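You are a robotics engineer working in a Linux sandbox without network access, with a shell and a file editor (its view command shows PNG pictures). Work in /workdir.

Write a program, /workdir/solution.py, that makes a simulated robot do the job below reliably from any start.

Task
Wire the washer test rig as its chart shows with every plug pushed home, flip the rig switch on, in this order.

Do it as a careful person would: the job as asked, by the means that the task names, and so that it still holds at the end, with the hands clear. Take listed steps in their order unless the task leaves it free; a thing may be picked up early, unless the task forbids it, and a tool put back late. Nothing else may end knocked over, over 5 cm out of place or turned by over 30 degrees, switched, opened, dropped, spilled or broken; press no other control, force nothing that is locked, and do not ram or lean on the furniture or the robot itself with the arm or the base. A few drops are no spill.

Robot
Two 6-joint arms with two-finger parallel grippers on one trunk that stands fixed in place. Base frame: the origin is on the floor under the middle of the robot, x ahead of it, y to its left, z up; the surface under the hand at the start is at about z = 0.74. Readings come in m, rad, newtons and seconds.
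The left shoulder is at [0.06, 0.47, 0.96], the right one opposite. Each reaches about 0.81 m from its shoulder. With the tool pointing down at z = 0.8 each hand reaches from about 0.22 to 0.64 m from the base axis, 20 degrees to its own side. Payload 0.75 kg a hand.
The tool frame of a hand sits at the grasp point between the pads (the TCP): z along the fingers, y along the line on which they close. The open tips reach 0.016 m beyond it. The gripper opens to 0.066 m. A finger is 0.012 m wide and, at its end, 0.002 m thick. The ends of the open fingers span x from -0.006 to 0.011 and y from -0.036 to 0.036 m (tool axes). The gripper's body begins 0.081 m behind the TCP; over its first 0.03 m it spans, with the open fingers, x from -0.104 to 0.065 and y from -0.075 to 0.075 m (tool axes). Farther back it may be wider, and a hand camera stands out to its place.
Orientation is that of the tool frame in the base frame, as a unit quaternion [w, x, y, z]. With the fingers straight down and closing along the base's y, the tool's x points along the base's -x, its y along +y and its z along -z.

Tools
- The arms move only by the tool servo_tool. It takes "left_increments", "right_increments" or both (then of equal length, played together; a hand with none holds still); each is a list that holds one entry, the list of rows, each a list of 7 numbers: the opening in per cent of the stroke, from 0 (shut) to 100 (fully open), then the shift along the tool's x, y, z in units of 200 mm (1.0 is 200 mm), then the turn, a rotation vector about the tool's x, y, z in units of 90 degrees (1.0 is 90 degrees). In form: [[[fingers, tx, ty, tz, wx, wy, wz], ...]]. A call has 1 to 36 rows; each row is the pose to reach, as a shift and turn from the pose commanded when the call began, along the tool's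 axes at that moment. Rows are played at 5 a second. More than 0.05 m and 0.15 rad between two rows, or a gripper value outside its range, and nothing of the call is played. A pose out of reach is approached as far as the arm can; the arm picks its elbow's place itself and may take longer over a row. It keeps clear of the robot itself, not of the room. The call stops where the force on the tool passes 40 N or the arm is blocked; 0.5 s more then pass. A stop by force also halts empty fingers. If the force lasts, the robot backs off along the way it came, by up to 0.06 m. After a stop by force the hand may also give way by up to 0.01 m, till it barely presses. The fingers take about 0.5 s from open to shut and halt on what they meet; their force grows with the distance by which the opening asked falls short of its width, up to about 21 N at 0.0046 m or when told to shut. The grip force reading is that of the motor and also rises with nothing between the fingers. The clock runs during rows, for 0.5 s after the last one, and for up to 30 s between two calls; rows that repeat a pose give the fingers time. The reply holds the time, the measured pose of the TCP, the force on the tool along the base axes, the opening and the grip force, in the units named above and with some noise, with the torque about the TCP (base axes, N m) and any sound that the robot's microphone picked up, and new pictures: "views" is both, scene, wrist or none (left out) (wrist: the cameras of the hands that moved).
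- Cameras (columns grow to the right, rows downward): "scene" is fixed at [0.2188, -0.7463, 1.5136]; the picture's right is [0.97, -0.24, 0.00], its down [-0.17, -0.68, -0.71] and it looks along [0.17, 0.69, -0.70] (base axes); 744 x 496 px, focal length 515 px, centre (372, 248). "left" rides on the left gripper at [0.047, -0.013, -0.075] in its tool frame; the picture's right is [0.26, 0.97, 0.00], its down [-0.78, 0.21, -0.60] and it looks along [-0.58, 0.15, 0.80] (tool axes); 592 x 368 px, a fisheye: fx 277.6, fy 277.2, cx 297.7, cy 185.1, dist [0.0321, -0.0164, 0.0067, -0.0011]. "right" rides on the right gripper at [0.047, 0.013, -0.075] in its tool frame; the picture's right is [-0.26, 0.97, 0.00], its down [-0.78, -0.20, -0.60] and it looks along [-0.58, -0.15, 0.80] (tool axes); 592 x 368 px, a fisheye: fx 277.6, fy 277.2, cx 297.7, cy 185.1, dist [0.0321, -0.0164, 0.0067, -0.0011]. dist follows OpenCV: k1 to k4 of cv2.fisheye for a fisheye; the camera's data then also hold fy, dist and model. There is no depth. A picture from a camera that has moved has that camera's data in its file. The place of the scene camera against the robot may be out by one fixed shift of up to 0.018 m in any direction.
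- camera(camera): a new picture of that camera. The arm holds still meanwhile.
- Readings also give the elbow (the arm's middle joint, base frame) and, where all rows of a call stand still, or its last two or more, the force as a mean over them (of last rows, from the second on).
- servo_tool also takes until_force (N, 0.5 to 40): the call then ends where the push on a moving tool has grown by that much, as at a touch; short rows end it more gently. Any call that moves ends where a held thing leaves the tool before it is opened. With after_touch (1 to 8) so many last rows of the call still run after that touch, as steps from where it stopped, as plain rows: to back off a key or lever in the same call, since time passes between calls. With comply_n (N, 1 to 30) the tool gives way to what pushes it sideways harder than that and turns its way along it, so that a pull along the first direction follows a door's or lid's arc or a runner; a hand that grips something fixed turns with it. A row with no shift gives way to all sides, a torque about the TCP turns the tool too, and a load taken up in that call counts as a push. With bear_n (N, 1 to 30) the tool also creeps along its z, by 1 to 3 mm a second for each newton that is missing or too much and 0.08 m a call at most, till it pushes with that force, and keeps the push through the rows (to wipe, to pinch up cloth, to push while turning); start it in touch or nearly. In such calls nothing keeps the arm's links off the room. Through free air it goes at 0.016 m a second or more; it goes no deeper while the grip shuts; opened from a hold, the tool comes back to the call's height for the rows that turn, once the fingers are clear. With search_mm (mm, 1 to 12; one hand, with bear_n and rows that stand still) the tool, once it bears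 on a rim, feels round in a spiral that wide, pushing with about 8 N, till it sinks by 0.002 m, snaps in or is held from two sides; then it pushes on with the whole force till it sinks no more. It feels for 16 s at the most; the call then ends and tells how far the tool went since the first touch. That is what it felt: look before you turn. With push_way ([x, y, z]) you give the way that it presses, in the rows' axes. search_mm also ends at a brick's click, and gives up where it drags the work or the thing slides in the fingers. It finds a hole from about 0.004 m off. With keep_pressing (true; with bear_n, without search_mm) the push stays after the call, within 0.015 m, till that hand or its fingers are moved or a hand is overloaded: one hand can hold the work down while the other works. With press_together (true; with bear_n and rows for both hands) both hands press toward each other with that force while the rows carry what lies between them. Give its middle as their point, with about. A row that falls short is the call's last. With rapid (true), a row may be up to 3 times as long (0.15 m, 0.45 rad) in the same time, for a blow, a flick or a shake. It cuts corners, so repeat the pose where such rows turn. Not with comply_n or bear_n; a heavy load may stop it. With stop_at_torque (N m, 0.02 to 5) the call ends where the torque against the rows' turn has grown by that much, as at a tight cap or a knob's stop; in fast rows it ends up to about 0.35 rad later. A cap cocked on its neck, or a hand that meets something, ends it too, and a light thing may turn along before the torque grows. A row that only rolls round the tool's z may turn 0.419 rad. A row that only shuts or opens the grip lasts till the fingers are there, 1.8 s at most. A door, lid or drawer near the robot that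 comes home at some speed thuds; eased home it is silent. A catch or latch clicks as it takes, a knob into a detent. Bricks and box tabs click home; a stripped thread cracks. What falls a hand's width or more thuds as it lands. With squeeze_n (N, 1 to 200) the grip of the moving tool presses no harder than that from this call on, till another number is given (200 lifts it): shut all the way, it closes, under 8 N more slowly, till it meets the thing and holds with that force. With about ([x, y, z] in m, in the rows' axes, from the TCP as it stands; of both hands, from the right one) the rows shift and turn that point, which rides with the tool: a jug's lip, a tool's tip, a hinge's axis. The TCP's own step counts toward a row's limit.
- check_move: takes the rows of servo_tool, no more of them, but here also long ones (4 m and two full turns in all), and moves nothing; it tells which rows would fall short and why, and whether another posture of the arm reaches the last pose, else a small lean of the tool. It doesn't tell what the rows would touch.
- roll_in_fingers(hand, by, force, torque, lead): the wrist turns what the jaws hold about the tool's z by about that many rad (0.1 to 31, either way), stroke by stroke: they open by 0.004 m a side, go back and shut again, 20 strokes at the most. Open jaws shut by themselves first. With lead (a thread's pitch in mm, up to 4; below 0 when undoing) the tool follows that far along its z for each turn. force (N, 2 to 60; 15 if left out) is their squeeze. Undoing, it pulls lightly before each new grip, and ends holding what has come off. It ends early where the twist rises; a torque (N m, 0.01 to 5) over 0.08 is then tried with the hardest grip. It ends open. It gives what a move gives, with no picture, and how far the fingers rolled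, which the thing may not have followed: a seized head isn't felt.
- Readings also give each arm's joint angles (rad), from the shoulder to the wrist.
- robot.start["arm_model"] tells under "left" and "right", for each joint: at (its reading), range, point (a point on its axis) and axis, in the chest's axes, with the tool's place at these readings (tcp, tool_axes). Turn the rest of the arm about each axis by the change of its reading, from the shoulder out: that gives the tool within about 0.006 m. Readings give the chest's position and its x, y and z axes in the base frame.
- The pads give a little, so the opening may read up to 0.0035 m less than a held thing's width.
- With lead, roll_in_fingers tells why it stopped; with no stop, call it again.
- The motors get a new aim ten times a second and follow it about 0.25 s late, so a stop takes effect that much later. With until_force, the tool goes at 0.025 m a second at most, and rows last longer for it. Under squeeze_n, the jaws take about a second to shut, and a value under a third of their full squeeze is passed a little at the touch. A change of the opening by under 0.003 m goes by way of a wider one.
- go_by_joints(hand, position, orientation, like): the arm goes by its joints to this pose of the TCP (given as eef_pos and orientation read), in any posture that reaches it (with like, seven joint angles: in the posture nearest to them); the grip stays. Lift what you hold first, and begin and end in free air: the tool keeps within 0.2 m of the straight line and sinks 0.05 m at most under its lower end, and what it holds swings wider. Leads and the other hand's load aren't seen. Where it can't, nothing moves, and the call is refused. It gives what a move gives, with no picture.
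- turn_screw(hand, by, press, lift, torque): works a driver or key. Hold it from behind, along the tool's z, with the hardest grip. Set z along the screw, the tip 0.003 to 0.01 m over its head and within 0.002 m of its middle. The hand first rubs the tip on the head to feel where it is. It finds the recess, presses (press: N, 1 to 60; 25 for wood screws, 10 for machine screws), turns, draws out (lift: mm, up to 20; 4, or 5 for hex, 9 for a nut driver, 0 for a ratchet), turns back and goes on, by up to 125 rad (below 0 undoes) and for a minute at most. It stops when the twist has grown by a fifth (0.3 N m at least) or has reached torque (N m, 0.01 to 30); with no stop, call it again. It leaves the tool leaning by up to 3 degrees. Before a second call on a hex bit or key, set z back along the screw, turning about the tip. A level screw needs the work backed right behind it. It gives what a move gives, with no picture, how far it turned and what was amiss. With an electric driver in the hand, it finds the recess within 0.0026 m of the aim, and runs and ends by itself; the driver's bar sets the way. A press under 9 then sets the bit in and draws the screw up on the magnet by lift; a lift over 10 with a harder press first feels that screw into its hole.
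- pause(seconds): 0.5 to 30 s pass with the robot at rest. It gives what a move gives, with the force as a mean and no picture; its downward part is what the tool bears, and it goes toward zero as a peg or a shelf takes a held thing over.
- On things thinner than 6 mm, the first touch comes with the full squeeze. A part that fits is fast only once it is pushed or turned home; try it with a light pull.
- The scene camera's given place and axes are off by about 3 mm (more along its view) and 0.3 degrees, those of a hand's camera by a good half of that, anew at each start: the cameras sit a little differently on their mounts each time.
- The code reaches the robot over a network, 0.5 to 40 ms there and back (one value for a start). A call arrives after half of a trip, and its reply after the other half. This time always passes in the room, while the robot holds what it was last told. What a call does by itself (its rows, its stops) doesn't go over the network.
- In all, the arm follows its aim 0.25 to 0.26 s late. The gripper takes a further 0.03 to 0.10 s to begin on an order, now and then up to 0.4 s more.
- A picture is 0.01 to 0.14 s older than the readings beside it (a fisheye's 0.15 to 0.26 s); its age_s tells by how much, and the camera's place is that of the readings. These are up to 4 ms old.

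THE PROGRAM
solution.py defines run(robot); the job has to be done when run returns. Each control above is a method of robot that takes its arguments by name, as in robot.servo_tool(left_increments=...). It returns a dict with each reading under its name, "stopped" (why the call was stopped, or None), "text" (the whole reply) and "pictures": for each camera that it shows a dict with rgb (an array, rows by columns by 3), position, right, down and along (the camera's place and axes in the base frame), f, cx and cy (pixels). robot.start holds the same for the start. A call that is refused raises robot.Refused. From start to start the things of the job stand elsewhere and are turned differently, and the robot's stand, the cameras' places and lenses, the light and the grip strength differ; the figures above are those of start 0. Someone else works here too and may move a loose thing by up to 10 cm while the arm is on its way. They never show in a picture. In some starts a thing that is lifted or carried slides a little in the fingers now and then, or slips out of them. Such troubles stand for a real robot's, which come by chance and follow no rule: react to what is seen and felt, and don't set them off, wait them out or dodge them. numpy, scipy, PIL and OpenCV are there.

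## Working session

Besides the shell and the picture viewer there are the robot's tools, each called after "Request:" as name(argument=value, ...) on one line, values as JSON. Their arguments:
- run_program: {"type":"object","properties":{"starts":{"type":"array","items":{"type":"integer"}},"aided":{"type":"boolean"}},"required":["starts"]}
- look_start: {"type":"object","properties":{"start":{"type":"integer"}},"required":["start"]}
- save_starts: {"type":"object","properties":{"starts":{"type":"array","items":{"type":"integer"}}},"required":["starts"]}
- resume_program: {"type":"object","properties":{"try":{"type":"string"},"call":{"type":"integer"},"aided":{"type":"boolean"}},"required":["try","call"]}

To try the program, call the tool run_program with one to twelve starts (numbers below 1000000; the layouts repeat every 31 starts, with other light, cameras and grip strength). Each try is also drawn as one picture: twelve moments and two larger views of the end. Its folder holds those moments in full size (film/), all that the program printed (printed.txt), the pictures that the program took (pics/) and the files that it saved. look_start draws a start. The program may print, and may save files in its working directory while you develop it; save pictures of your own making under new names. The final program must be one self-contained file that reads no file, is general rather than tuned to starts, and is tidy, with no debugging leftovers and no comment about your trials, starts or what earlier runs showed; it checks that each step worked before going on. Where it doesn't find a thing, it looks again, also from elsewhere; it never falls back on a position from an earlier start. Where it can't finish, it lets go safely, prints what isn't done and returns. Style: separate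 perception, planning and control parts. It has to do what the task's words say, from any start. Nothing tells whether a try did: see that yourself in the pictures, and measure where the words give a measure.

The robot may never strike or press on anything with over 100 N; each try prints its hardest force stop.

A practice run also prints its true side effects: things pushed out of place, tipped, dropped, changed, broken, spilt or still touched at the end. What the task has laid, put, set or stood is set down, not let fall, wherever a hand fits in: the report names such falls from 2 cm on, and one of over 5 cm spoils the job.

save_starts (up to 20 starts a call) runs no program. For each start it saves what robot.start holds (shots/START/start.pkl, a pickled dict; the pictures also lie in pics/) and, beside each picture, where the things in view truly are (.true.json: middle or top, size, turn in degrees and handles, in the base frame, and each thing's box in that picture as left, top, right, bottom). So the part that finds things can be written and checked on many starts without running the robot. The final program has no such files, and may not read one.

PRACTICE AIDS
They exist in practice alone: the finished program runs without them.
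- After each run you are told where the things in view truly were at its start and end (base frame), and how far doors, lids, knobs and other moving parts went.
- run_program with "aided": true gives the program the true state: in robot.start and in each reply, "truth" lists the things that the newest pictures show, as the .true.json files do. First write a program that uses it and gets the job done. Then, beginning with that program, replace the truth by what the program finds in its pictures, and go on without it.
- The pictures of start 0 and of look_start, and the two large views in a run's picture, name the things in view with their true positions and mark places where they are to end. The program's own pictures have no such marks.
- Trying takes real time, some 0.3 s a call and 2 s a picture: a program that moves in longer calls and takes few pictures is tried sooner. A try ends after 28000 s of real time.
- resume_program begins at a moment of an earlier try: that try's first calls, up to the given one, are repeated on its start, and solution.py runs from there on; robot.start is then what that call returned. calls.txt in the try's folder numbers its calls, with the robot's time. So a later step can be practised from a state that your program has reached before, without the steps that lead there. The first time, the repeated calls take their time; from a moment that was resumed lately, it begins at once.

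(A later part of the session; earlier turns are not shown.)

View /workdir/v/m.png

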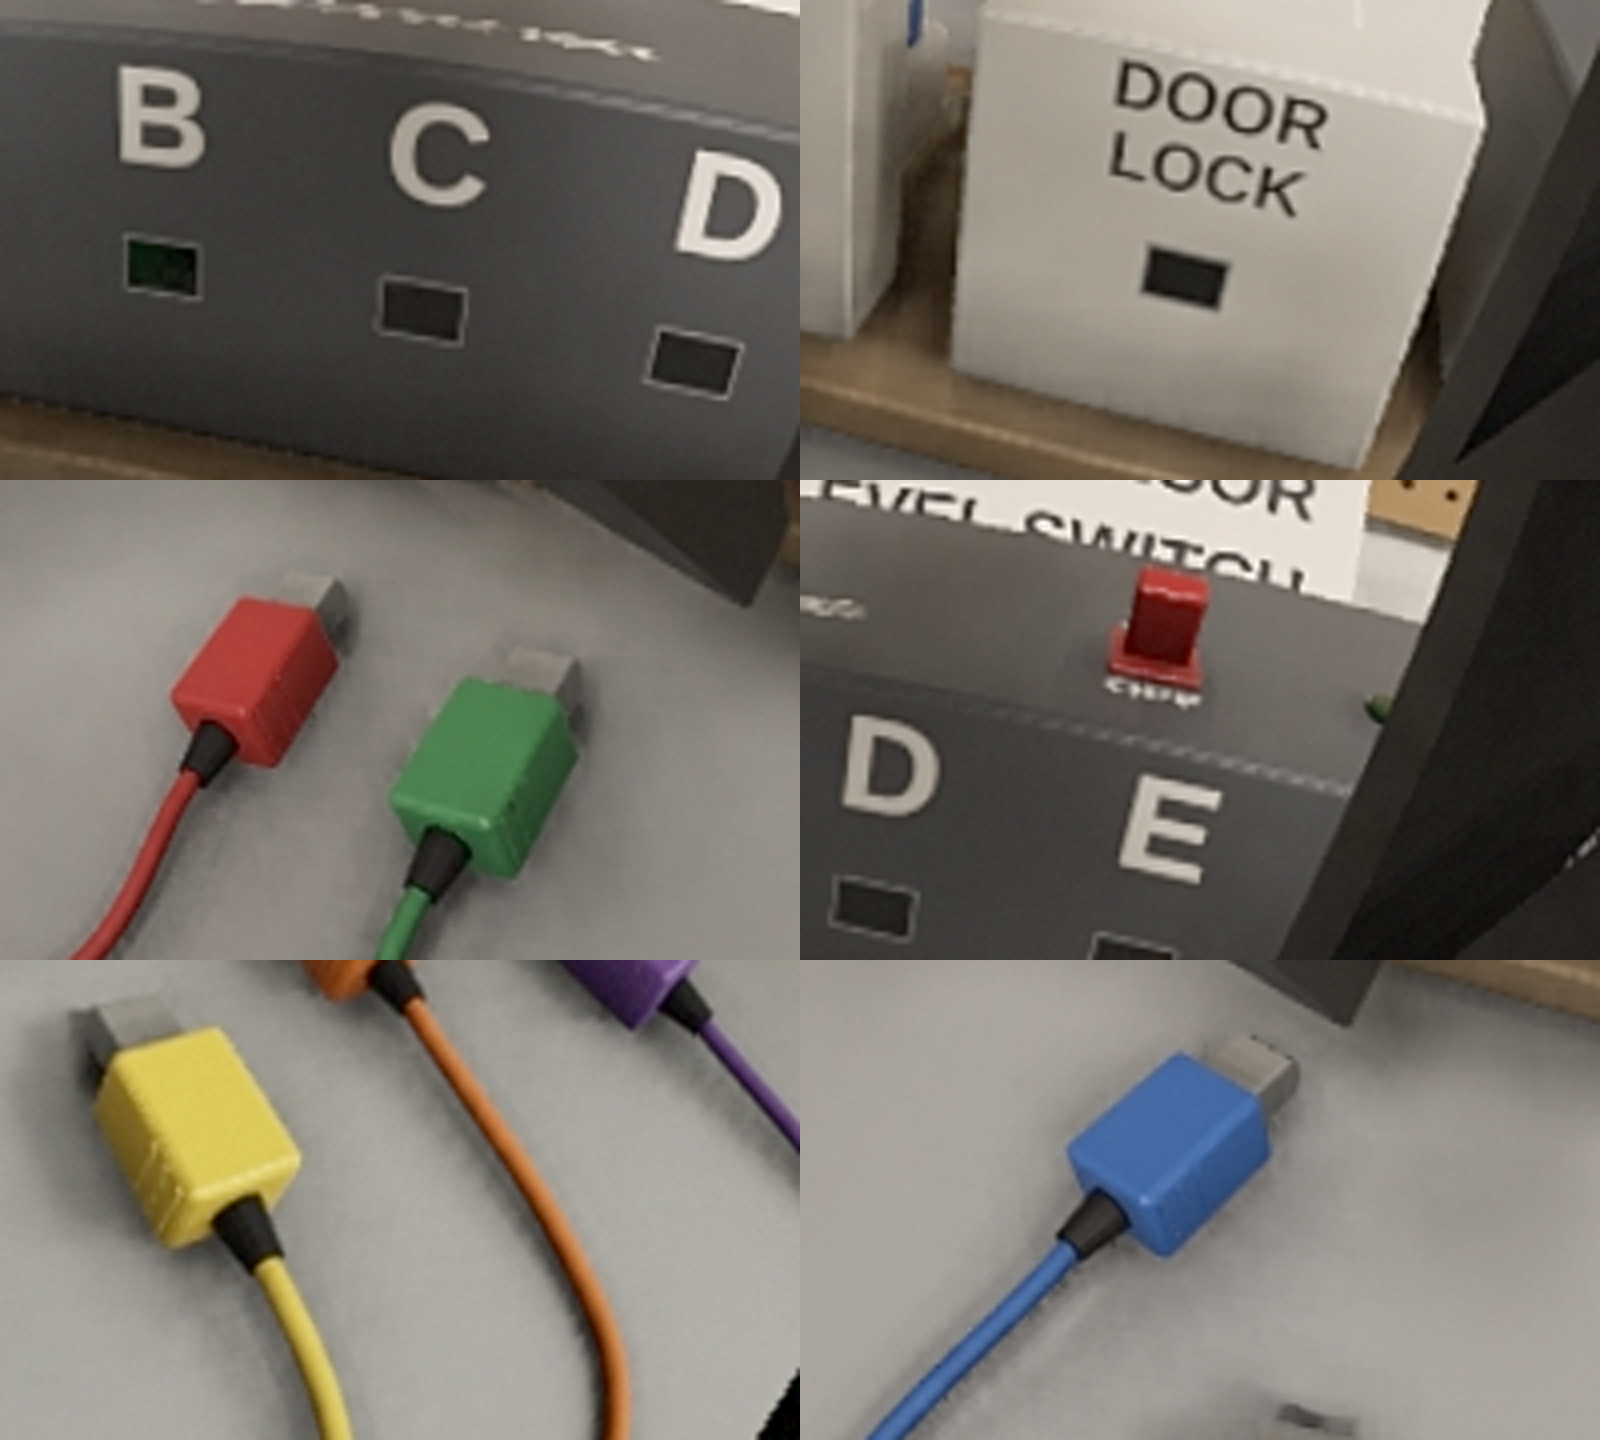

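```bash
cd /workdir && cat > geo.py <<'EOF'
import numpy as np, cv2
from scipy.spatial.transform import Rotation as Ro
class Cam:
    def __init__(s,p):
        s.rgb=p['rgb'];s.f=p['f'];s.fy=p.get('fy',p['f']);s.cx=p['cx'];s.cy=p['cy'];s.k=p.get('dist')
        R=np.array([p['right'],p['down'],p['along']],float).T
        u,_,vt=np.linalg.svd(R);s.R=u@vt;s.t=np.array(p['position'],float)
    def proj_c(s,P):
        if s.k is None: return np.stack([s.f*P[...,0]/P[...,2]+s.cx,s.fy*P[...,1]/P[...,2]+s.cy],-1)
        r=np.hypot(P[...,0],P[...,1])+1e-12;th=np.arctan2(r,P[...,2]);t2=th*th;k=s.k
        d=th*(1+t2*(k[0]+t2*(k[1]+t2*(k[2]+t2*k[3]))))/r
        return np.stack([s.f*P[...,0]*d+s.cx,s.fy*P[...,1]*d+s.cy],-1)
    def proj(s,X): return s.proj_c((np.asarray(X)-s.t)@s.R)
    def ray_c(s,uv):
        uv=np.asarray(uv,float);x=(uv[...,0]-s.cx)/s.f;y=(uv[...,1]-s.cy)/s.fy
        if s.k is None:
            v=np.stack([x,y,np.ones_like(x)],-1);return v/np.linalg.norm(v,axis=-1,keepdims=True)
        d=np.hypot(x,y)+1e-12;th=d.copy();k=s.k
        for _ in range(8):
            t2=th*th;th=d/(1+t2*(k[0]+t2*(k[1]+t2*(k[2]+t2*k[3]))))
        return np.stack([x/d*np.sin(th),y/d*np.sin(th),np.cos(th)],-1)
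    def ray(s,uv): return s.ray_c(uv)@s.R.T
EOF
cat > sfm.py <<'EOF'
import pickle,numpy as np,cv2,itertools
from geo import *
from scipy.optimize import least_squares
from scipy.sparse import lil_matrix
LOG=pickle.load(open('runs/003_start0/log.pkl','rb'))
cams=[];hands=[]
for h,p,R,o in LOG:
    cams.append(Cam(o['pictures'][h]));hands.append(h)
masks={}
for h in ('left','right'):
    st=np.array([c.rgb.max(2)/np.percentile(c.rgb.max(2),90) for c,a in zip(cams,hands) if a==h])
    m=(np.percentile(st,80,axis=0)<0.33).astype(np.uint8)
    masks[h]=1-cv2.dilate(m,np.ones((15,15),np.uint8))
cv2.imwrite('v/mask.png',np.vstack([masks['left'],masks['right']])*255)
sift=cv2.SIFT_create(contrastThreshold=0.02,enable_precise_upscale=True)
F=[]
for c,h in zip(cams,hands):
    g=cv2.cvtColor(c.rgb,cv2.COLOR_RGB2GRAY);g=np.clip(g*(220/np.percentile(g,99)),0,255).astype(np.uint8)
    k,d=sift.detectAndCompute(g,masks[h]);uv=np.array([a.pt for a in k]);F.append((uv,d,c.ray_c(uv)))
bf=cv2.BFMatcher();par={}
def find(a):
    while par.setdefault(a,a)!=a: a=par[a]
    return a
for i,j in itertools.combinations(range(len(cams)),2):
    if np.linalg.norm(cams[i].t-cams[j].t)>0.25 or np.linalg.norm(cams[i].t-cams[j].t)<0.02: continue
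    m=[(a.queryIdx,a.trainIdx) for a,b in bf.knnMatch(F[i][1],F[j][1],k=2) if a.distance<0.7*b.distance]
    if len(m)<15: continue
    m=np.array(m);a=F[i][2][m[:,0]];b=F[j][2][m[:,1]]
    E,inl=cv2.findEssentialMat(a[:,:2]/a[:,2:],b[:,:2]/b[:,2:],np.eye(3),cv2.RANSAC,0.999,0.003)
    if inl is None or inl.sum()<15: continue
    for q,t in m[inl.ravel()>0]: par[find((i,q))]=find((j,t))
tr={}
for a in list(par): tr.setdefault(find(a),[]).append(a)
X=[];obs=[]
for t in tr.values():
    if len(t)<3 or len({a for a,_ in t})<len(t): continue
    A=np.zeros((3,3));b=np.zeros(3)
    for i,q in t:
        r=cams[i].R@F[i][2][q];M=np.eye(3)-np.outer(r,r);A+=M;b+=M@cams[i].t
    x=np.linalg.solve(A,b)
    if not(0.3<x[0]<0.85 and 0.7<x[2]<1.1): continue
    if max(np.linalg.norm(cams[i].proj(x)-F[i][0][q]) for i,q in t)>25: continue
    for i,q in t: obs.append((i,len(X),*F[i][0][q]))
    X.append(x)
X=np.array(X);obs=np.array(obs);ci=obs[:,0].astype(int);pi=obs[:,1].astype(int);n=len(cams)
print(len(X),len(obs),np.bincount(ci))
R0=np.array([c.R for c in cams]);t0=np.array([c.t for c in cams])
def res(v):
    d=v[:6*n].reshape(n,6);P=v[6*n:].reshape(-1,3)
    R=Ro.from_rotvec(d[:,:3]).as_matrix()@R0;t=t0+d[:,3:]
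    pc=np.einsum('ni,nij->nj',P[pi]-t[ci],R[ci])
    return np.r_[(cams[0].proj_c(pc)-obs[:,2:]).ravel(),(d/np.array([.06]*3+[.008]*3)*.4).ravel()]
S=lil_matrix((2*len(obs)+6*n,6*n+X.size),dtype=int)
for k in range(len(obs)):
    S[2*k:2*k+2,6*ci[k]:6*ci[k]+6]=1;S[2*k:2*k+2,6*n+3*pi[k]:6*n+3*pi[k]+3]=1
for k in range(6*n):S[2*len(obs)+k,k]=1
v=np.r_[np.zeros(6*n),X.ravel()]
for loss,fs in (('soft_l1',1),('cauchy',.5)):
    r=least_squares(res,v,jac_sparsity=S,loss=loss,f_scale=fs,x_scale='jac',max_nfev=150);v=r.x
    print(np.percentile(abs(r.fun[:2*len(obs)]),[50,90]))
d=v[:6*n].reshape(n,6)
for c,h,e in zip(cams,hands,d):
    print(h,np.round(c.t,3),np.round(np.degrees(e[:3]),1),np.round(e[3:]*1000,1))
    c.R0,c.t0=c.R,c.t;c.R=Ro.from_rotvec(e[:3]).as_matrix()@c.R;c.t=c.t+e[3:]
pickle.dump((cams,hands,masks,v[6*n:].reshape(-1,3)),open('sfm.pkl','wb'))
EOF
time python3 sfm.py
```

```text
520 2746 [  3  97  77  26  21  34  51  84  91 108 121 150 118 114 117  61  70  84
  68  78  48  37  33   3  18  63 105  72  54  58  65  38  29  18   8   1
  13  24  37  65  77  58  63  59  72  55]
[0.10145105 0.37178163]
[0.08479019 0.32935706]
right [ 0.254 -0.338  1.074] [-1.4  1.6  1.5] [ 1.6  1.2 -1.2]
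left [0.319 0.086 0.994] [0.7 0.3 0.2] [ 1.9  1.2 -0.7]
left [0.322 0.236 0.981] [0.6 0.3 0.3] [ 5.1 -0.6  1.2]
left [0.32  0.386 0.982] [-0.2  0.3  0. ] [9.  0.8 0.8]
left [0.375 0.386 0.886] [0.1 0.2 0.3] [ 8.4 -1.4  2.2]
left [0.378 0.338 0.888] [0.2 0.1 0.3] [ 7.9 -0.6  1.2]
left [0.378 0.288 0.888] [0.2 0.1 0.4] [ 7.1 -0.5  1.1]
left [0.378 0.237 0.887] [0.5 0.1 0.5] [ 5.2 -0.8  0.9]
left [0.381 0.187 0.888] [0.3 0.4 0.4] [ 4.3 -0.2  0.8]
left [0.38  0.138 0.888] [0.6 0.2 0.5] [ 3.8 -0.4  0.6]
left [0.382 0.088 0.889] [0.5 0.3 0.4] [2.5 0.9 0.7]
left [0.38  0.039 0.888] [0.5 0.3 0.2] [1.9 1.8 0. ]
left [ 0.38  -0.011  0.888] [0.6 0.3 0.1] [ 0.7  2.2 -0. ]
left [ 0.382 -0.052  0.888] [ 0.6  0.4 -0.2] [-0.1  5.3  0. ]
left [ 0.382 -0.052  0.888] [ 0.5  0.4 -0.1] [-0.8  2.7 -0. ]
left [0.377 0.    0.865] [0.6 0.3 0.2] [1.1 2.5 0.4]
left [0.377 0.049 0.867] [0.6 0.3 0.3] [2.4 1.6 0.6]
left [0.379 0.098 0.869] [0.6 0.2 0.4] [3.7 1.  0.4]
left [0.377 0.167 0.872] [0.6 0.2 0.5] [ 4.3 -0.3  0.9]
left [0.379 0.247 0.874] [0.4 0.1 0.6] [ 5.8 -1.2  1.3]
left [0.379 0.326 0.873] [0.2 0.1 0.3] [ 7.8 -0.6  1.5]
left [0.287 0.329 0.976] [0.2 0.4 0.2] [7.  1.4 1.7]
left [0.192 0.351 1.076] [ 0.   0.6 -0.2] [6.4 5.6 2. ]
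right [ 0.32  -0.388  0.99 ] [1.  3.8 3.5] [  9.1 -11.6  -8.6]
right [ 0.32  -0.24   0.989] [-1.1 -0.5  2.1] [-5.9 -4.7 -4.9]
right [ 0.321 -0.092  0.99 ] [-2.1 -1.1  1.5] [-3.6 -0.5 -1.2]
right [0.377 0.052 0.91 ] [-4.2  0.3  0.9] [ -4.5  -8.8 -14.3]
right [ 0.373 -0.001  0.874] [-2.2 -1.   1.3] [-1.7 -1.5  1.4]
right [ 0.372 -0.05   0.876] [-2.2 -0.9  1.5] [-2.7 -0.9  1.5]
right [ 0.372 -0.098  0.88 ] [-2.2 -0.8  1.7] [-3.4 -0.8  0.8]
right [ 0.373 -0.148  0.882] [-2.2 -0.6  1.9] [-5.  -0.8  0.1]
right [ 0.373 -0.199  0.884] [-2.1 -0.4  2. ] [-6.4 -0.7 -0.6]
right [ 0.374 -0.249  0.884] [-2.  -0.1  2. ] [-7.  -0.4 -1.1]
right [ 0.375 -0.299  0.884] [-2.2  0.3  1.7] [-7.8  2.6 -1.9]
right [ 0.375 -0.349  0.884] [-0.8  1.3  2.7] [-8.6 -0.9 -0.4]
right [ 0.419 -0.33   0.869] [0.1 1.6 1.2] [-2.   2.9 -3.6]
right [ 0.418 -0.25   0.87 ] [-1.8  0.   2.2] [-8.  -1.9 -1. ]
right [ 0.418 -0.172  0.87 ] [-2.  -0.3  2. ] [-6.1 -1.6  0.7]
right [ 0.42  -0.101  0.872] [-2.2 -0.7  1.8] [-4.  -2.1  0.3]
right [ 0.421 -0.051  0.871] [-2.3 -0.8  1.5] [-2.8 -2.5  1. ]
right [ 0.421 -0.001  0.871] [-2.2 -0.9  1.1] [-2.2 -2.7  1.6]
right [ 0.406 -0.05   0.936] [-2.  -0.8  1.4] [-2.8 -2.6  0.7]
right [ 0.461 -0.05   0.965] [-3.4  0.7  0.9] [-9.3 -6.6 -8.2]
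right [ 0.462 -0.099  0.943] [-1.4 -1.4  1.2] [-1.9 -1.3  6.4]
right [ 0.461 -0.051  0.963] [-3.3  0.7  0.8] [-7.8 -7.1 -8.1]
right [ 0.345 -0.05   1.013] [-2.6 -1.5  0.2] [-2.5 -1.5  1.7]
real	0m29.718s
user	0m31.877s
sys	0m0.494s
```

```bash
cd /workdir && cat > ortho0.py <<'EOF'
import pickle,numpy as np,cv2
from geo import *
cams,hands,masks,X=pickle.load(open('sfm.pkl','rb'))
img=np.full((1000,1800,3),255,np.uint8)
for x in X:
    cv2.circle(img,(int(900-x[1]*2000),int(500-(x[0]-.5)*2000)),2,(0,0,255) if x[2]<.825 else (255,0,0),-1)
    if x[0]<.62: cv2.circle(img,(int(900-x[1]*2000),int(950-(x[2]-.72)*2000)),2,(0,0,255),-1)
cv2.imwrite('v/m.png',img)
s=(X[:,0]>.53)&(X[:,0]<.59)&(X[:,2]>.77)&(X[:,2]<.815)
for lo,hi in ((-.4,-.28),(-.28,-.19),(-.19,-.11),(-.11,0),(0,.12),(.12,.21),(.21,.29),(.29,.4)):
    q=X[s&(X[:,1]>lo)&(X[:,1]<hi)];print(lo,hi,len(q),np.median(q,0).round(4) if len(q) else '')
EOF
python3 ortho0.py
```

```text
-0.4 -0.28 3 [ 0.5304 -0.2938  0.8047]
-0.28 -0.19 3 [ 0.5319 -0.205   0.8116]
-0.19 -0.11 6 [ 0.5325 -0.1826  0.8109]
-0.11 0 4 [ 0.5351 -0.0233  0.8114]
0 0.12 15 [0.5371 0.0559 0.8108]
0.12 0.21 6 [0.5417 0.2014 0.8092]
0.21 0.29 0 
0.29 0.4 9 [0.5469 0.3783 0.813 ]
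```

View /workdir/v/m.png

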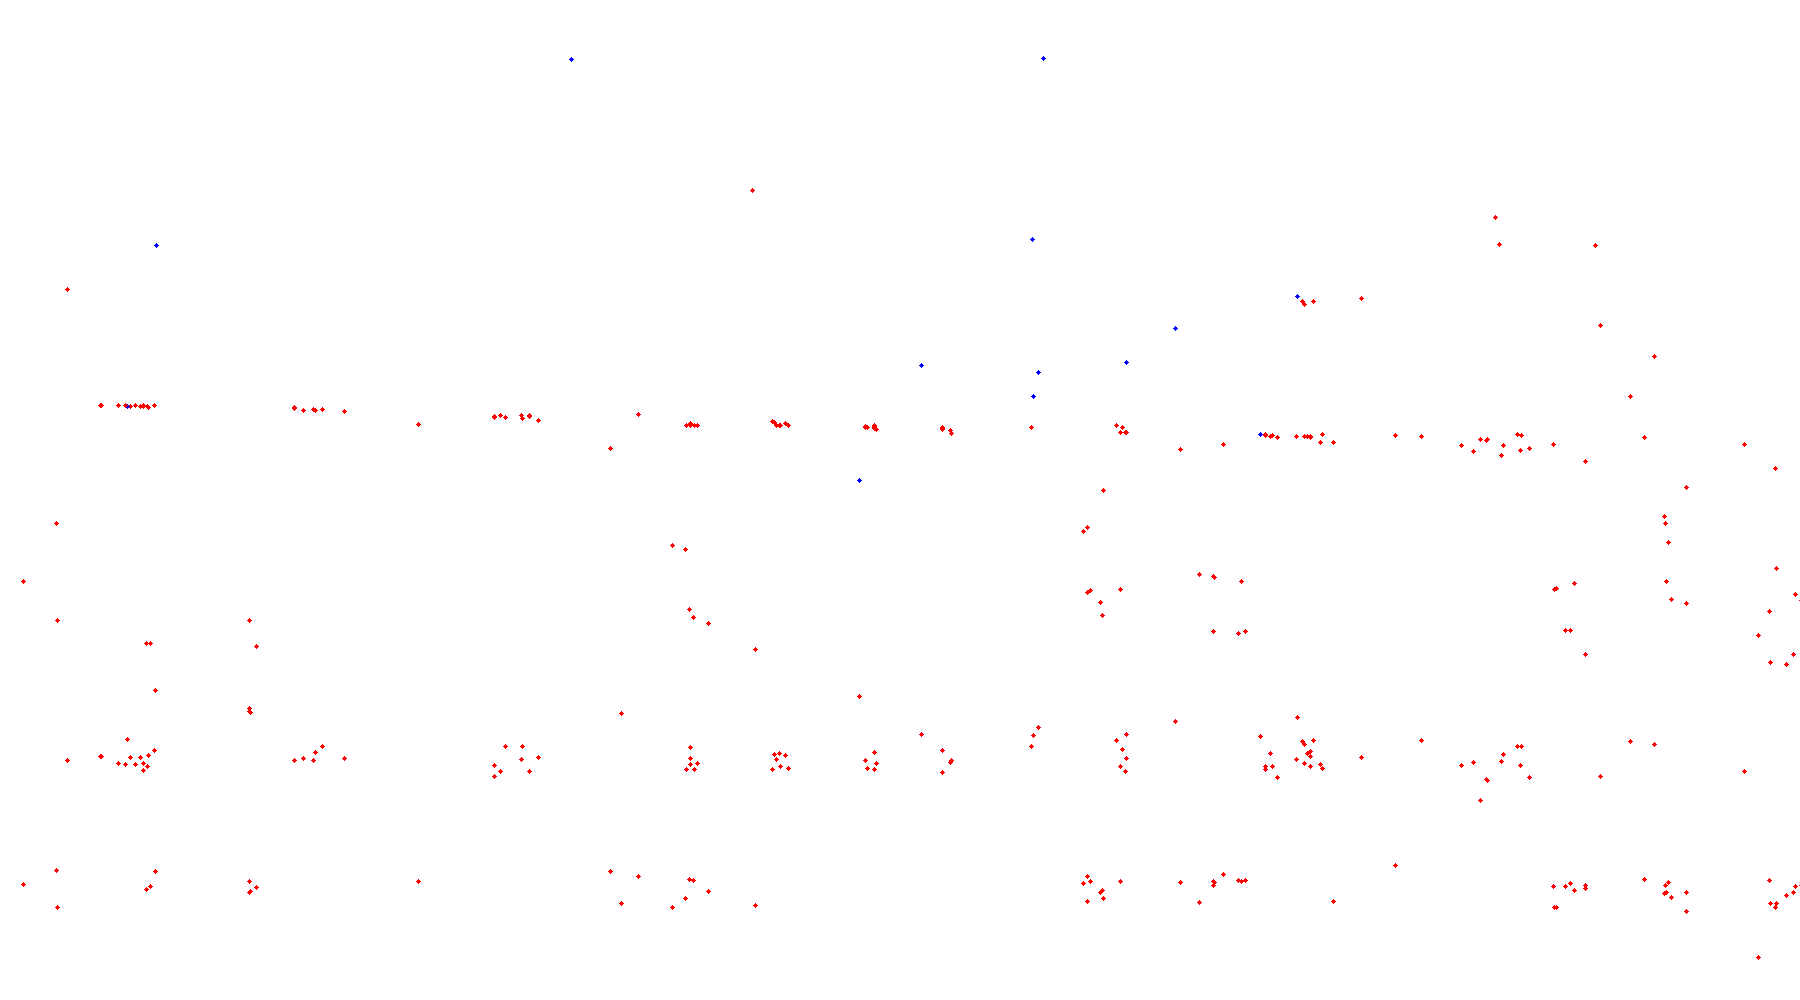

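```bash
cd /workdir && cat > ortho1.py <<'EOF'
import pickle,numpy as np,cv2
from geo import *
cams,hands,masks,X=pickle.load(open('sfm.pkl','rb'))
s=(abs(X[:,0]-(0.536+X[:,1]*0.027))<.003)&(X[:,2]>.77)&(X[:,2]<.825)
q=X[s];c=q.mean(0);n=np.linalg.svd(q-c)[2][2];n*=np.sign(n[0]);print(c,n,np.std((q-c)@n))
# vertical from plug features
t=X[(X[:,0]<.52)&(X[:,2]<.765)&(X[:,2]>.735)]
A=np.c_[t[:,:2],np.ones(len(t))];print('table',np.linalg.lstsq(A,t[:,2],rcond=None)[0])
ey=np.cross([0,0,1],n);ey/=np.linalg.norm(ey);ez=np.cross(n,ey)
o=c+ey*(0.04-c[1])+ez*(0.74-c[2])
Rr=np.array([n,ey,ez]).T
u=np.arange(.42,-.42,-.00025);v=np.arange(.11,-.005,-.00025)
P=o+u[None,:,None]*ey+v[:,None,None]*ez
acc=np.zeros(P.shape);W=np.zeros(P.shape[:2])
for k,(cm,h) in enumerate(zip(cams,hands)):
    if k in (0,22,23,26,34,35,42,43,44,45): continue
    uv=cm.proj(P).astype(np.float32);im=cv2.remap(cm.rgb,uv,None,cv2.INTER_CUBIC).astype(float)
    m=cv2.remap(masks[h],uv,None,cv2.INTER_NEAREST);d=np.linalg.norm(P-cm.t,axis=-1)
    w=m*(((P-cm.t)@n)/d/d)**10
    acc+=im*w[...,None]*(1.5 if h=='right' else 1);W+=w
im=np.clip(acc/(W[...,None]+1e-9),0,255).astype(np.uint8)[...,::-1].copy()
cv2.imwrite('v/ortho.png',im)
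for k in range(0,im.shape[1],40): cv2.line(im,(k,im.shape[0]-(20 if k%200==80 else 8)),(k,im.shape[0]),(0,255,0))
for k in range(80,im.shape[1],200): cv2.putText(im,f'{u[k]*1000:.0f}',(k,im.shape[0]-22),0,.5,(0,255,0))
cv2.imwrite('v/m.png',np.vstack([im[:,:1680],im[:,1680:]]))
pickle.dump((o,Rr),open('rig0.pkl','wb'))
EOF
python3 ortho1.py
```

```text
[0.53793253 0.06083345 0.81403726] [ 0.99963388 -0.02697348  0.0021297 ] 0.0010847961007067926
table [-0.01744281  0.00303947  0.75795952]
```

View /workdir/v/m.png

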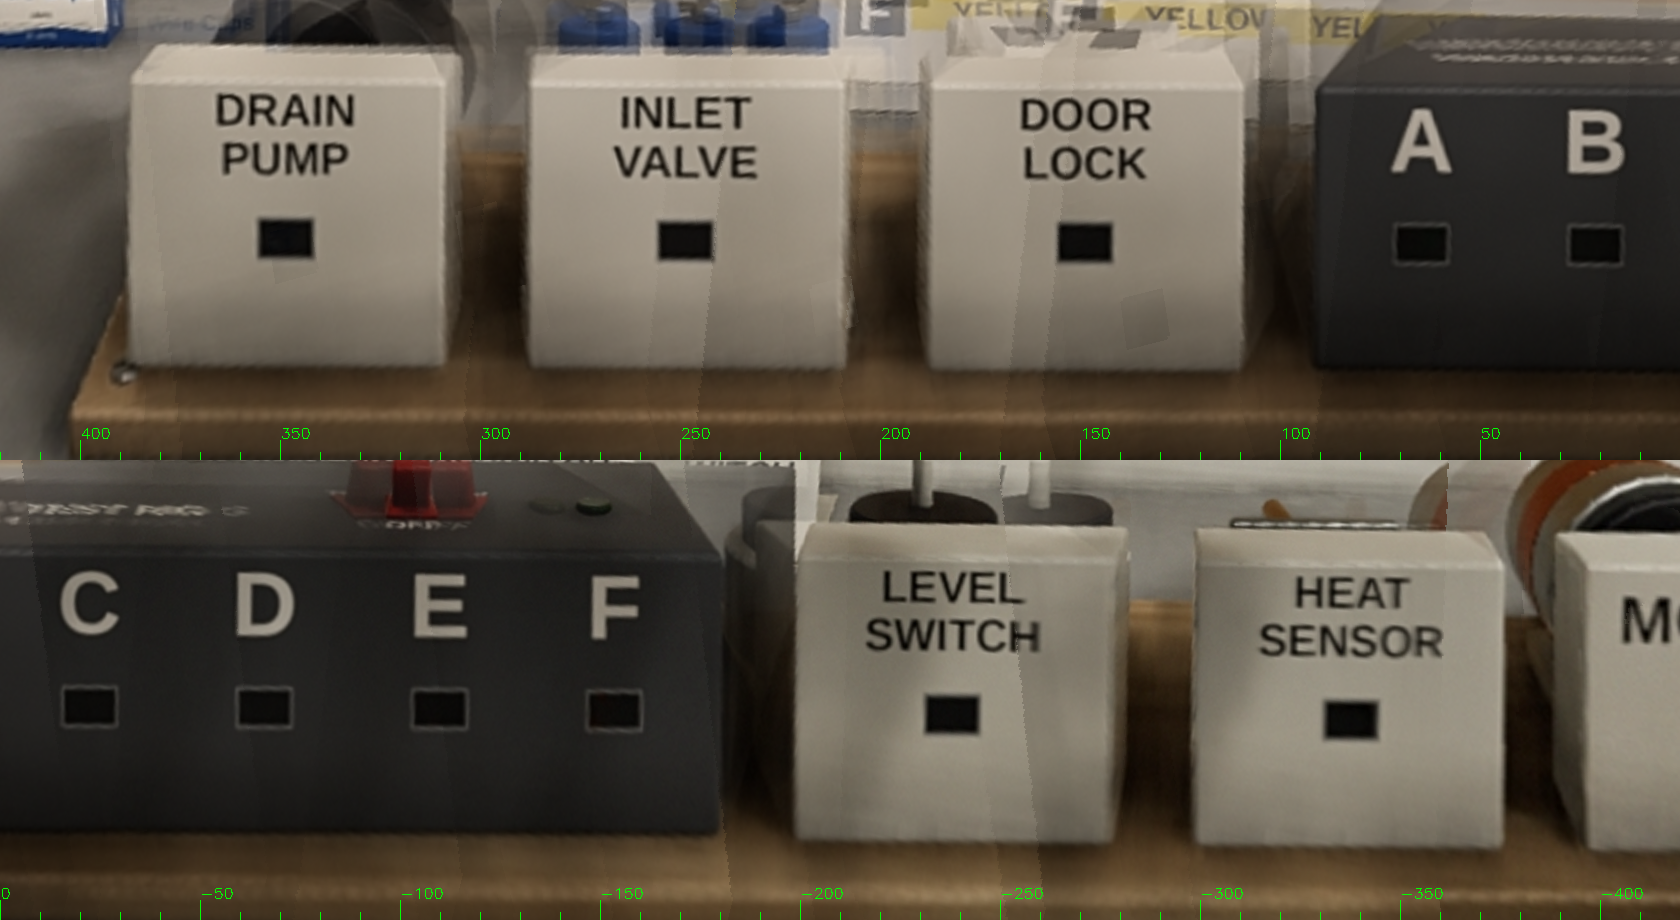

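```bash
cd /workdir && cat > kin0.py <<'EOF'
import pickle,numpy as np
from scipy.spatial.transform import Rotation as Ro
from scipy.optimize import least_squares
np.set_printoptions(suppress=True,linewidth=200,precision=2)
S=pickle.load(open('shots/0/start.pkl','rb'))
def quat(q): return Ro.from_quat([q[1],q[2],q[3],q[0]]).as_matrix()
J=[0,1,3,4,5,6]
def fk(h,q,S=S):
    m=S['arm_model'][h];p=np.array(m['tcp']);R=np.array(m['tool_axes']).T
    for k in reversed(range(6)):
        j=J[k];a=np.array(m['axis'][j]);a/=np.linalg.norm(a);c=np.array(m['point'][j]);T=Ro.from_rotvec(a*(q[k]-m['at'][j])).as_matrix()
        p=c+T@(p-c);R=T@R
    return p+S['chest position'],R
def ik(h,p,R,q0,S=S):
    def r(q):
        a,b=fk(h,q,S);return np.r_[a-p,.2*Ro.from_matrix(b@R.T).as_rotvec()]
    return least_squares(r,q0).x
if __name__=='__main__':
  LOG=pickle.load(open('runs/003_start0/log.pkl','rb'));last={}
  for k,(h,p,R,o) in enumerate(LOG):
    q=np.array(o[h+'_joint angles'])[J];a,b=fk(h,q)
    cam=o['pictures'][h];Rc=np.array([cam['right'],cam['down'],cam['along']]).T;Rt=quat(o[h+'_orientation'])
    if k<13 or 22<k<26: print(h,'fk err',(a-o[h+'_eef_pos'])*1000,'q-qc mrad',(q-ik(h,p,R,q))*1000,'dq',(q-last.get(h,q))*1000, 'cam',Rt.T@(cam['position']-o[h+'_eef_pos'])*1000)
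    if k in (13,14,26): print(o['text'].split('chest axes')[1], q)
    last[h]=q
EOF
python3 kin0.py
```

```text
right fk err [ 0.22 -0.18  0.08] q-qc mrad [-6.63  9.2  -0.48  9.66 -0.12 -5.74] dq [0. 0. 0. 0. 0. 0.] cam [ 47.04  11.31 -75.9 ]
left fk err [-0.18 -0.33 -0.26] q-qc mrad [  2.15 -11.18  -6.58   6.59   8.85   3.69] dq [0. 0. 0. 0. 0. 0.] cam [ 47.11 -13.4  -76.2 ]
left fk err [ 0.28 -0.46  0.13] q-qc mrad [-2.79 23.53 -8.45  8.25  6.6  -4.46] dq [-262. -292.  487.   23. -196. -252.] cam [ 47.02 -13.77 -76.06]
left fk err [-0.3   0.38 -0.06] q-qc mrad [-3.51 17.74  1.02 13.    2.82 -7.7 ] dq [-417. -206.  257.   80.  -85. -455.] cam [ 47.09 -13.73 -76.34]
left fk err [0.47 0.45 0.33] q-qc mrad [ -3.19  -9.13  10.96  50.51   1.38 -46.63] dq [ -26.  292.    5.  -93. -482.   61.] cam [ 47.26 -13.09 -75.94]
left fk err [ 0.04  0.01 -0.  ] q-qc mrad [ -7.98 -13.12   8.59  44.4   -3.19 -40.25] dq [138.  30. -58. -99.  39. 223.] cam [ 47.13 -13.37 -76.04]
left fk err [ 0.15 -0.08  0.04] q-qc mrad [ -8.09 -12.65   8.46  34.83  -5.37 -33.14] dq [129.  50. -83. -65.  57. 173.] cam [ 47.01 -13.33 -75.8 ]
left fk err [ 0.23  0.34 -0.13] q-qc mrad [ -4.77  -8.97  10.15  22.88 -10.26 -16.28] dq [ 117.   67. -107.  -38.   66.  138.] cam [ 46.91 -13.53 -76.08]
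left fk err [ 0.2  -0.7   0.44] q-qc mrad [ -5.2   -5.08  -2.72  17.36  -3.2  -13.12] dq [  98.   80. -147.  -12.   88.   89.] cam [ 46.97 -13.57 -76.2 ]
left fk err [ 0.16 -0.06 -0.2 ] q-qc mrad [-4.71 -7.28  3.5   9.98 -4.66 -8.89] dq [  85.   87. -155.   -2.   90.   63.] cam [ 46.88 -13.35 -76.35]
left fk err [-0.3  -0.58  0.05] q-qc mrad [ -5.07  -6.98   0.22   6.9   -2.47 -10.34] dq [  72.  105. -197.    9.  107.   36.] cam [ 46.93 -13.5  -76.15]
left fk err [ 0.02 -0.26 -0.15] q-qc mrad [ -4.12 -11.93  13.32   1.22  -7.72  -2.24] dq [  63.  122. -227.   10.  120.   27.] cam [ 47.04 -13.25 -76.21]
left fk err [-0.09 -0.2  -0.23] q-qc mrad [ -3.52 -16.48  24.87  -0.58 -13.6    1.2 ] dq [  54.  166. -318.   16.  161.    1.] cam [ 46.99 -13.55 -76.08]
: [[1.0, 0.0, 0.0], [0.0, 1.0, 0.0], [0.0, 0.0, 1.0]] [ 1.    1.22  0.3  -0.29  1.43  1.02]
: [[1.0, 0.0, 0.0], [0.0, 1.0, 0.0], [0.0, 0.0, 1.0]] [ 1.    1.23  0.28 -0.29  1.44  1.02]
right fk err [-0.01 -0.    0.02] q-qc mrad [ -3.58 -13.36   1.33  22.06  -4.52 -16.68] dq [-220.  164.  110.  -41. -468. -204.] cam [ 46.96  11.19 -75.72]
right fk err [-0.09 -0.08 -0.03] q-qc mrad [ -5.85 -11.6    7.88  13.29  -5.73 -12.39] dq [ 414.  202. -241.  -84.   80.  456.] cam [ 46.93  11.3  -75.94]
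right fk err [-0.02  0.27  0.17] q-qc mrad [ -5.91 -13.37  11.79   6.63  -7.47  -9.24] dq [ 257.  325. -485.  -28.  192.  247.] cam [ 46.73  11.17 -75.97]
: [[1.0, 0.0, -0.0001], [0.0, 1.0, 0.0], [0.0001, 0.0, 1.0]] [ 1.01  1.22  0.24 -0.28  1.48  1.01]
```

```bash
cd /workdir && cat > exp_base.py <<'EOF'
import numpy as np, pickle, os, sys, time
from scipy.spatial.transform import Rotation as Ro
np.set_printoptions(suppress=True,linewidth=200,precision=2)
def quat(q): return Ro.from_quat([q[1],q[2],q[3],q[0]]).as_matrix()
def tool(tilt, yaw=0):
    return Ro.from_euler('z',yaw,degrees=True).as_matrix()@Ro.from_euler('y',-tilt,degrees=True).as_matrix()@np.diag([-1.,1,-1])
LOG=[]
class Arm:
    def __init__(s,robot,h):
        s.r=robot;s.h=h;s.p=np.array(robot.start[h+'_eef_pos']);s.R=quat(robot.start[h+'_orientation']);s.g=100
    def go(s,p,R,g=None,step=0.03,views='wrist',hold=2,**kw):
        g=s.g if g is None else g
        d=s.R.T@(np.array(p)-s.p); w=Ro.from_matrix(s.R.T@R).as_rotvec()
        n=max(1,int(np.ceil(max(np.linalg.norm(d)/step,np.linalg.norm(w)/0.12))))
        rows=[[g,*(d*k/n/0.2),*(w*k/n/(np.pi/2))] for k in list(range(1,n+1))+[n]*hold]
        rows=[[float(x) for x in r] for r in rows]
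        t=time.time()
        o=s.r.servo_tool(**{s.h+'_increments':[rows]},views=views,**kw)
        s.p=np.array(p,float);s.R=R;s.g=g
        e=np.array(o[s.h+'_eef_pos'])-s.p
        print(len(LOG),s.h,np.round(np.array(p)*1000,1),'err',np.round(e*1000,1),'deg',np.round(np.degrees(Ro.from_matrix(quat(o[s.h+'_orientation'])@R.T).as_rotvec()),2),o[s.h+'_force'],o[s.h+'_opening'],o[s.h+'_grip_force'],o['stopped'],o['text'].split('chest axes')[1][55:])
        LOG.append((s.h,s.p.copy(),s.R.copy(),o));s.o=o
        return o
    def to(s,p,R,g=None,n=2,**kw):
        s.go(p,R,g,views='none',**kw)
        for k in range(n):
            s.go(s.p+np.array(p)-s.o[s.h+'_eef_pos'],R,views='wrist' if k==n-1 else 'none')
EOF
cat > solution.py <<'EOF'
import sys; sys.path.insert(0,'/workdir')
from exp_base import *
def run(robot):
    L,R=Arm(robot,'left'),Arm(robot,'right')
    R.go([0.3,-0.35,1.0],tool(0),views='none')
    for g in (100,80,60,40,25,0): L.go([0.36,0.2,0.95],tool(30),g,hold=4); 
    for g in (100,80,60,40,25,0): R.go([0.36,-0.2,0.95],tool(30),g,hold=4)
    R.go([0.3,-0.35,1.0],tool(0),views='none')
    for (x,y,yaw),tilt,sy in (((0.452,0.158,15),30,0.0615),((0.405,0.331,15),10,0.188)):
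        T=tool(tilt,yaw);c=np.array([x-.003,y,0.748]);p=c-0.008*T[:,2]
        L.go(p+[0,0,0.09],T,60)
        L.to(p+[0,0,0.03],T,60)
        L.to(p,T,60,step=0.01)
        L.go(L.p,T,0,hold=4)
        L.go(L.p+[0,0,0.04],T)
        T2=tool(tilt,-1.5)
        for back in (0.06,0.035,0.02):
            q=np.array([0.536+0.027*sy-0.004-0.026-back,sy,0.79])-0.008*T2[:,2]
            L.to(q,T2)
        L.go(p+[0,0,0.04],T,views='none')
        L.to(p+[0,0,0.003],T)
        L.go(L.p,T,60,hold=3,views='none')
        L.go(p+[0,0,0.09],T,60,views='none')
    pickle.dump(LOG,open('log.pkl','wb'))
EOF
```

```text
(no output)
```

Request:
run_program(starts=[0])

```text
start 0: the program ran to its end; ended at 90 s after 62 calls; force stops 2, the hardest at 40 N; side effects: none; picture: runs/004_start0/film.png
truly, at the start (base frame, m): blue lead middle [0.305, 0.26, 0.743]; blue plug middle [0.398, 0.042, 0.748], turned -100.0 degrees; blue plug middle [0.464, 0.437, 0.748], turned -100.0 degrees; green lead middle [0.333, 0.226, 0.743]; green plug middle [0.456, 0.101, 0.748], turned -80.0 degrees; green plug middle [0.404, 0.387, 0.748], turned -80.0 degrees; red lead middle [0.362, 0.227, 0.743]; red plug middle [0.452, 0.158, 0.748], turned -75.0 degrees; red plug middle [0.405, 0.331, 0.748], turned -75.0 degrees; yellow lead middle [0.379, -0.247, 0.744]; yellow plug middle [0.452, -0.163, 0.748], turned -94.0 degrees; yellow plug middle [0.447, -0.335, 0.748], turned -90.0 degrees; orange lead middle [0.379, -0.245, 0.744]; orange plug middle [0.472, -0.099, 0.748], turned -88.0 degrees; orange plug middle [0.481, -0.389, 0.748], turned -91.0 degrees; purple lead middle [0.299, -0.266, 0.742]
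truly, at the end (base frame, m): blue lead middle [0.305, 0.26, 0.743]; blue plug middle [0.398, 0.042, 0.748], turned -100.0 degrees; blue plug middle [0.464, 0.437, 0.748], turned -100.0 degrees; green lead middle [0.333, 0.226, 0.743]; green plug middle [0.456, 0.101, 0.748], turned -80.0 degrees; green plug middle [0.404, 0.387, 0.748], turned -80.0 degrees; red lead middle [0.356, 0.215, 0.743]; red plug middle [0.45, 0.162, 0.748], turned -69.0 degrees; red plug middle [0.405, 0.29, 0.748], turned -99.0 degrees; yellow lead middle [0.379, -0.247, 0.744]; yellow plug middle [0.452, -0.163, 0.748], turned -94.0 degrees; yellow plug middle [0.447, -0.335, 0.748], turned -90.0 degrees; orange lead middle [0.379, -0.245, 0.744]; orange plug middle [0.472, -0.099, 0.748], turned -88.0 degrees; orange plug middle [0.481, -0.389, 0.748], turned -91.0 degrees; purple lead middle [0.299, -0.266, 0.742]
 pose is now the measured one tops so far: 2, the hardest at 40 N
stopped in row 1 (left hand): the force on the tool passed its limit at 40 N (the readings are from after the stop); the commanded pose is now the measured one
46 left [401.6 332.1 778.4] err [-4.4  1.7 10.4] deg [0.13 0.99 0.48] [1.4, -2.2, -5.3] 0.0001 16.5 None tops so far: 2, the hardest at 40 N
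47 left [449.7 188.  797.9] err [ 0.6  4.7 21.8] deg [-0.18 -0.21  0.91] [-6.5, 5.0, 1.7] 0.0001 16.3 None tops so far: 2, the hardest at 40 N
48 left [449.1 183.4 776.1] err [-1.   4.5 21.7] deg [0.06 0.24 0.81] [-5.1, 4.6, 2.8] 0.0001 16.4 None tops so far: 2, the hardest at 40 N
49 left [450.7 183.5 776.1] err [-1.3  3.1 21.3] deg [-0.05  0.13  0.8 ] [-5.1, 4.6, 2.0] 0.0001 16.8 None tops so far: 2, the hardest at 40 N
50 left [474.7 188.  797.9] err [-0.6  2.2 20.2] deg [-0.15 -0.21  0.57] [-7.5, 5.7, 0.9] 0.0001 16.9 None tops so far: 2, the hardest at 40 N
51 left [475.3 185.9 777.7] err [-0.5  3.4 21.4] deg [-0.03  0.24  0.58] [-4.6, 3.5, 4.2] 0.0001 16.2 None tops so far: 2, the hardest at 40 N
52 left [475.2 184.6 776.4] err [ 0.1  4.5 21.6] deg [-0.04  0.24  0.69] [-4.1, 3.9, 2.8] 0.0001 16.1 None tops so far: 2, the hardest at 40 N
53 left [489.7 188.  797.9] err [-1.   2.7 15.8] deg [-0.03  0.24  0.58] [-6.1, 4.9, 0.2] 0.0001 16.7 None tops so far: 2, the hardest at 40 N
54 left [490.7 185.4 782.1] err [-0.2  3.6 21.3] deg [-0.03  0.24  0.58] [-5.1, 3.8, 3.3] 0.0001 16.8 None tops so far: 2, the hardest at 40 N
55 left [489.9 184.4 776.5] err [ 0.8  3.3 22.1] deg [-0.16  0.13  0.68] [-3.8, 3.5, 3.0] 0.0001 16.9 None tops so far: 2, the hardest at 40 N
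56 left [400.7 330.6 795.9] err [-2.7  1.1 12.6] deg [0.34 1.25 0.39] [6.0, -3.4, -2.2] 0.0001 16.7 None tops so far: 2, the hardest at 40 N
57 left [400.7 330.6 758.9] err [ 1.8 -0.5 24.4] deg [-0.36 -0.58  0.53] [2.2, -0.8, 4.0] 0.0001 16.5 None tops so far: 2, the hardest at 40 N
58 left [398.8 331.2 734.5] err [ 3.  -0.6 24.1] deg [-0.35 -0.58  0.42] [0.7, -0.8, 4.0] 0.0001 16.1 None tops so far: 2, the hardest at 40 N
59 left [397.7 331.2 734.7] err [ 3.5 -0.4 23.5] deg [-0.39 -0.47  0.65] [1.8, 0.0, 2.1] 0.0001 16.4 None tops so far: 2, the hardest at 40 N
60 left [397.7 331.2 734.7] err [ 2.4 -0.  22.9] deg [-0.26 -0.57  0.66] [1.9, -0.4, 4.2] 0.0401 0.0 None tops so far: 2, the hardest at 40 N
61 left [400.7 330.6 845.9] err [-5.   2.7  9. ] deg [0.69 1.06 0.64] [0.1, -0.3, -6.9] 0.04 0.0 None tops so far: 2, the hardest at 40 N
```

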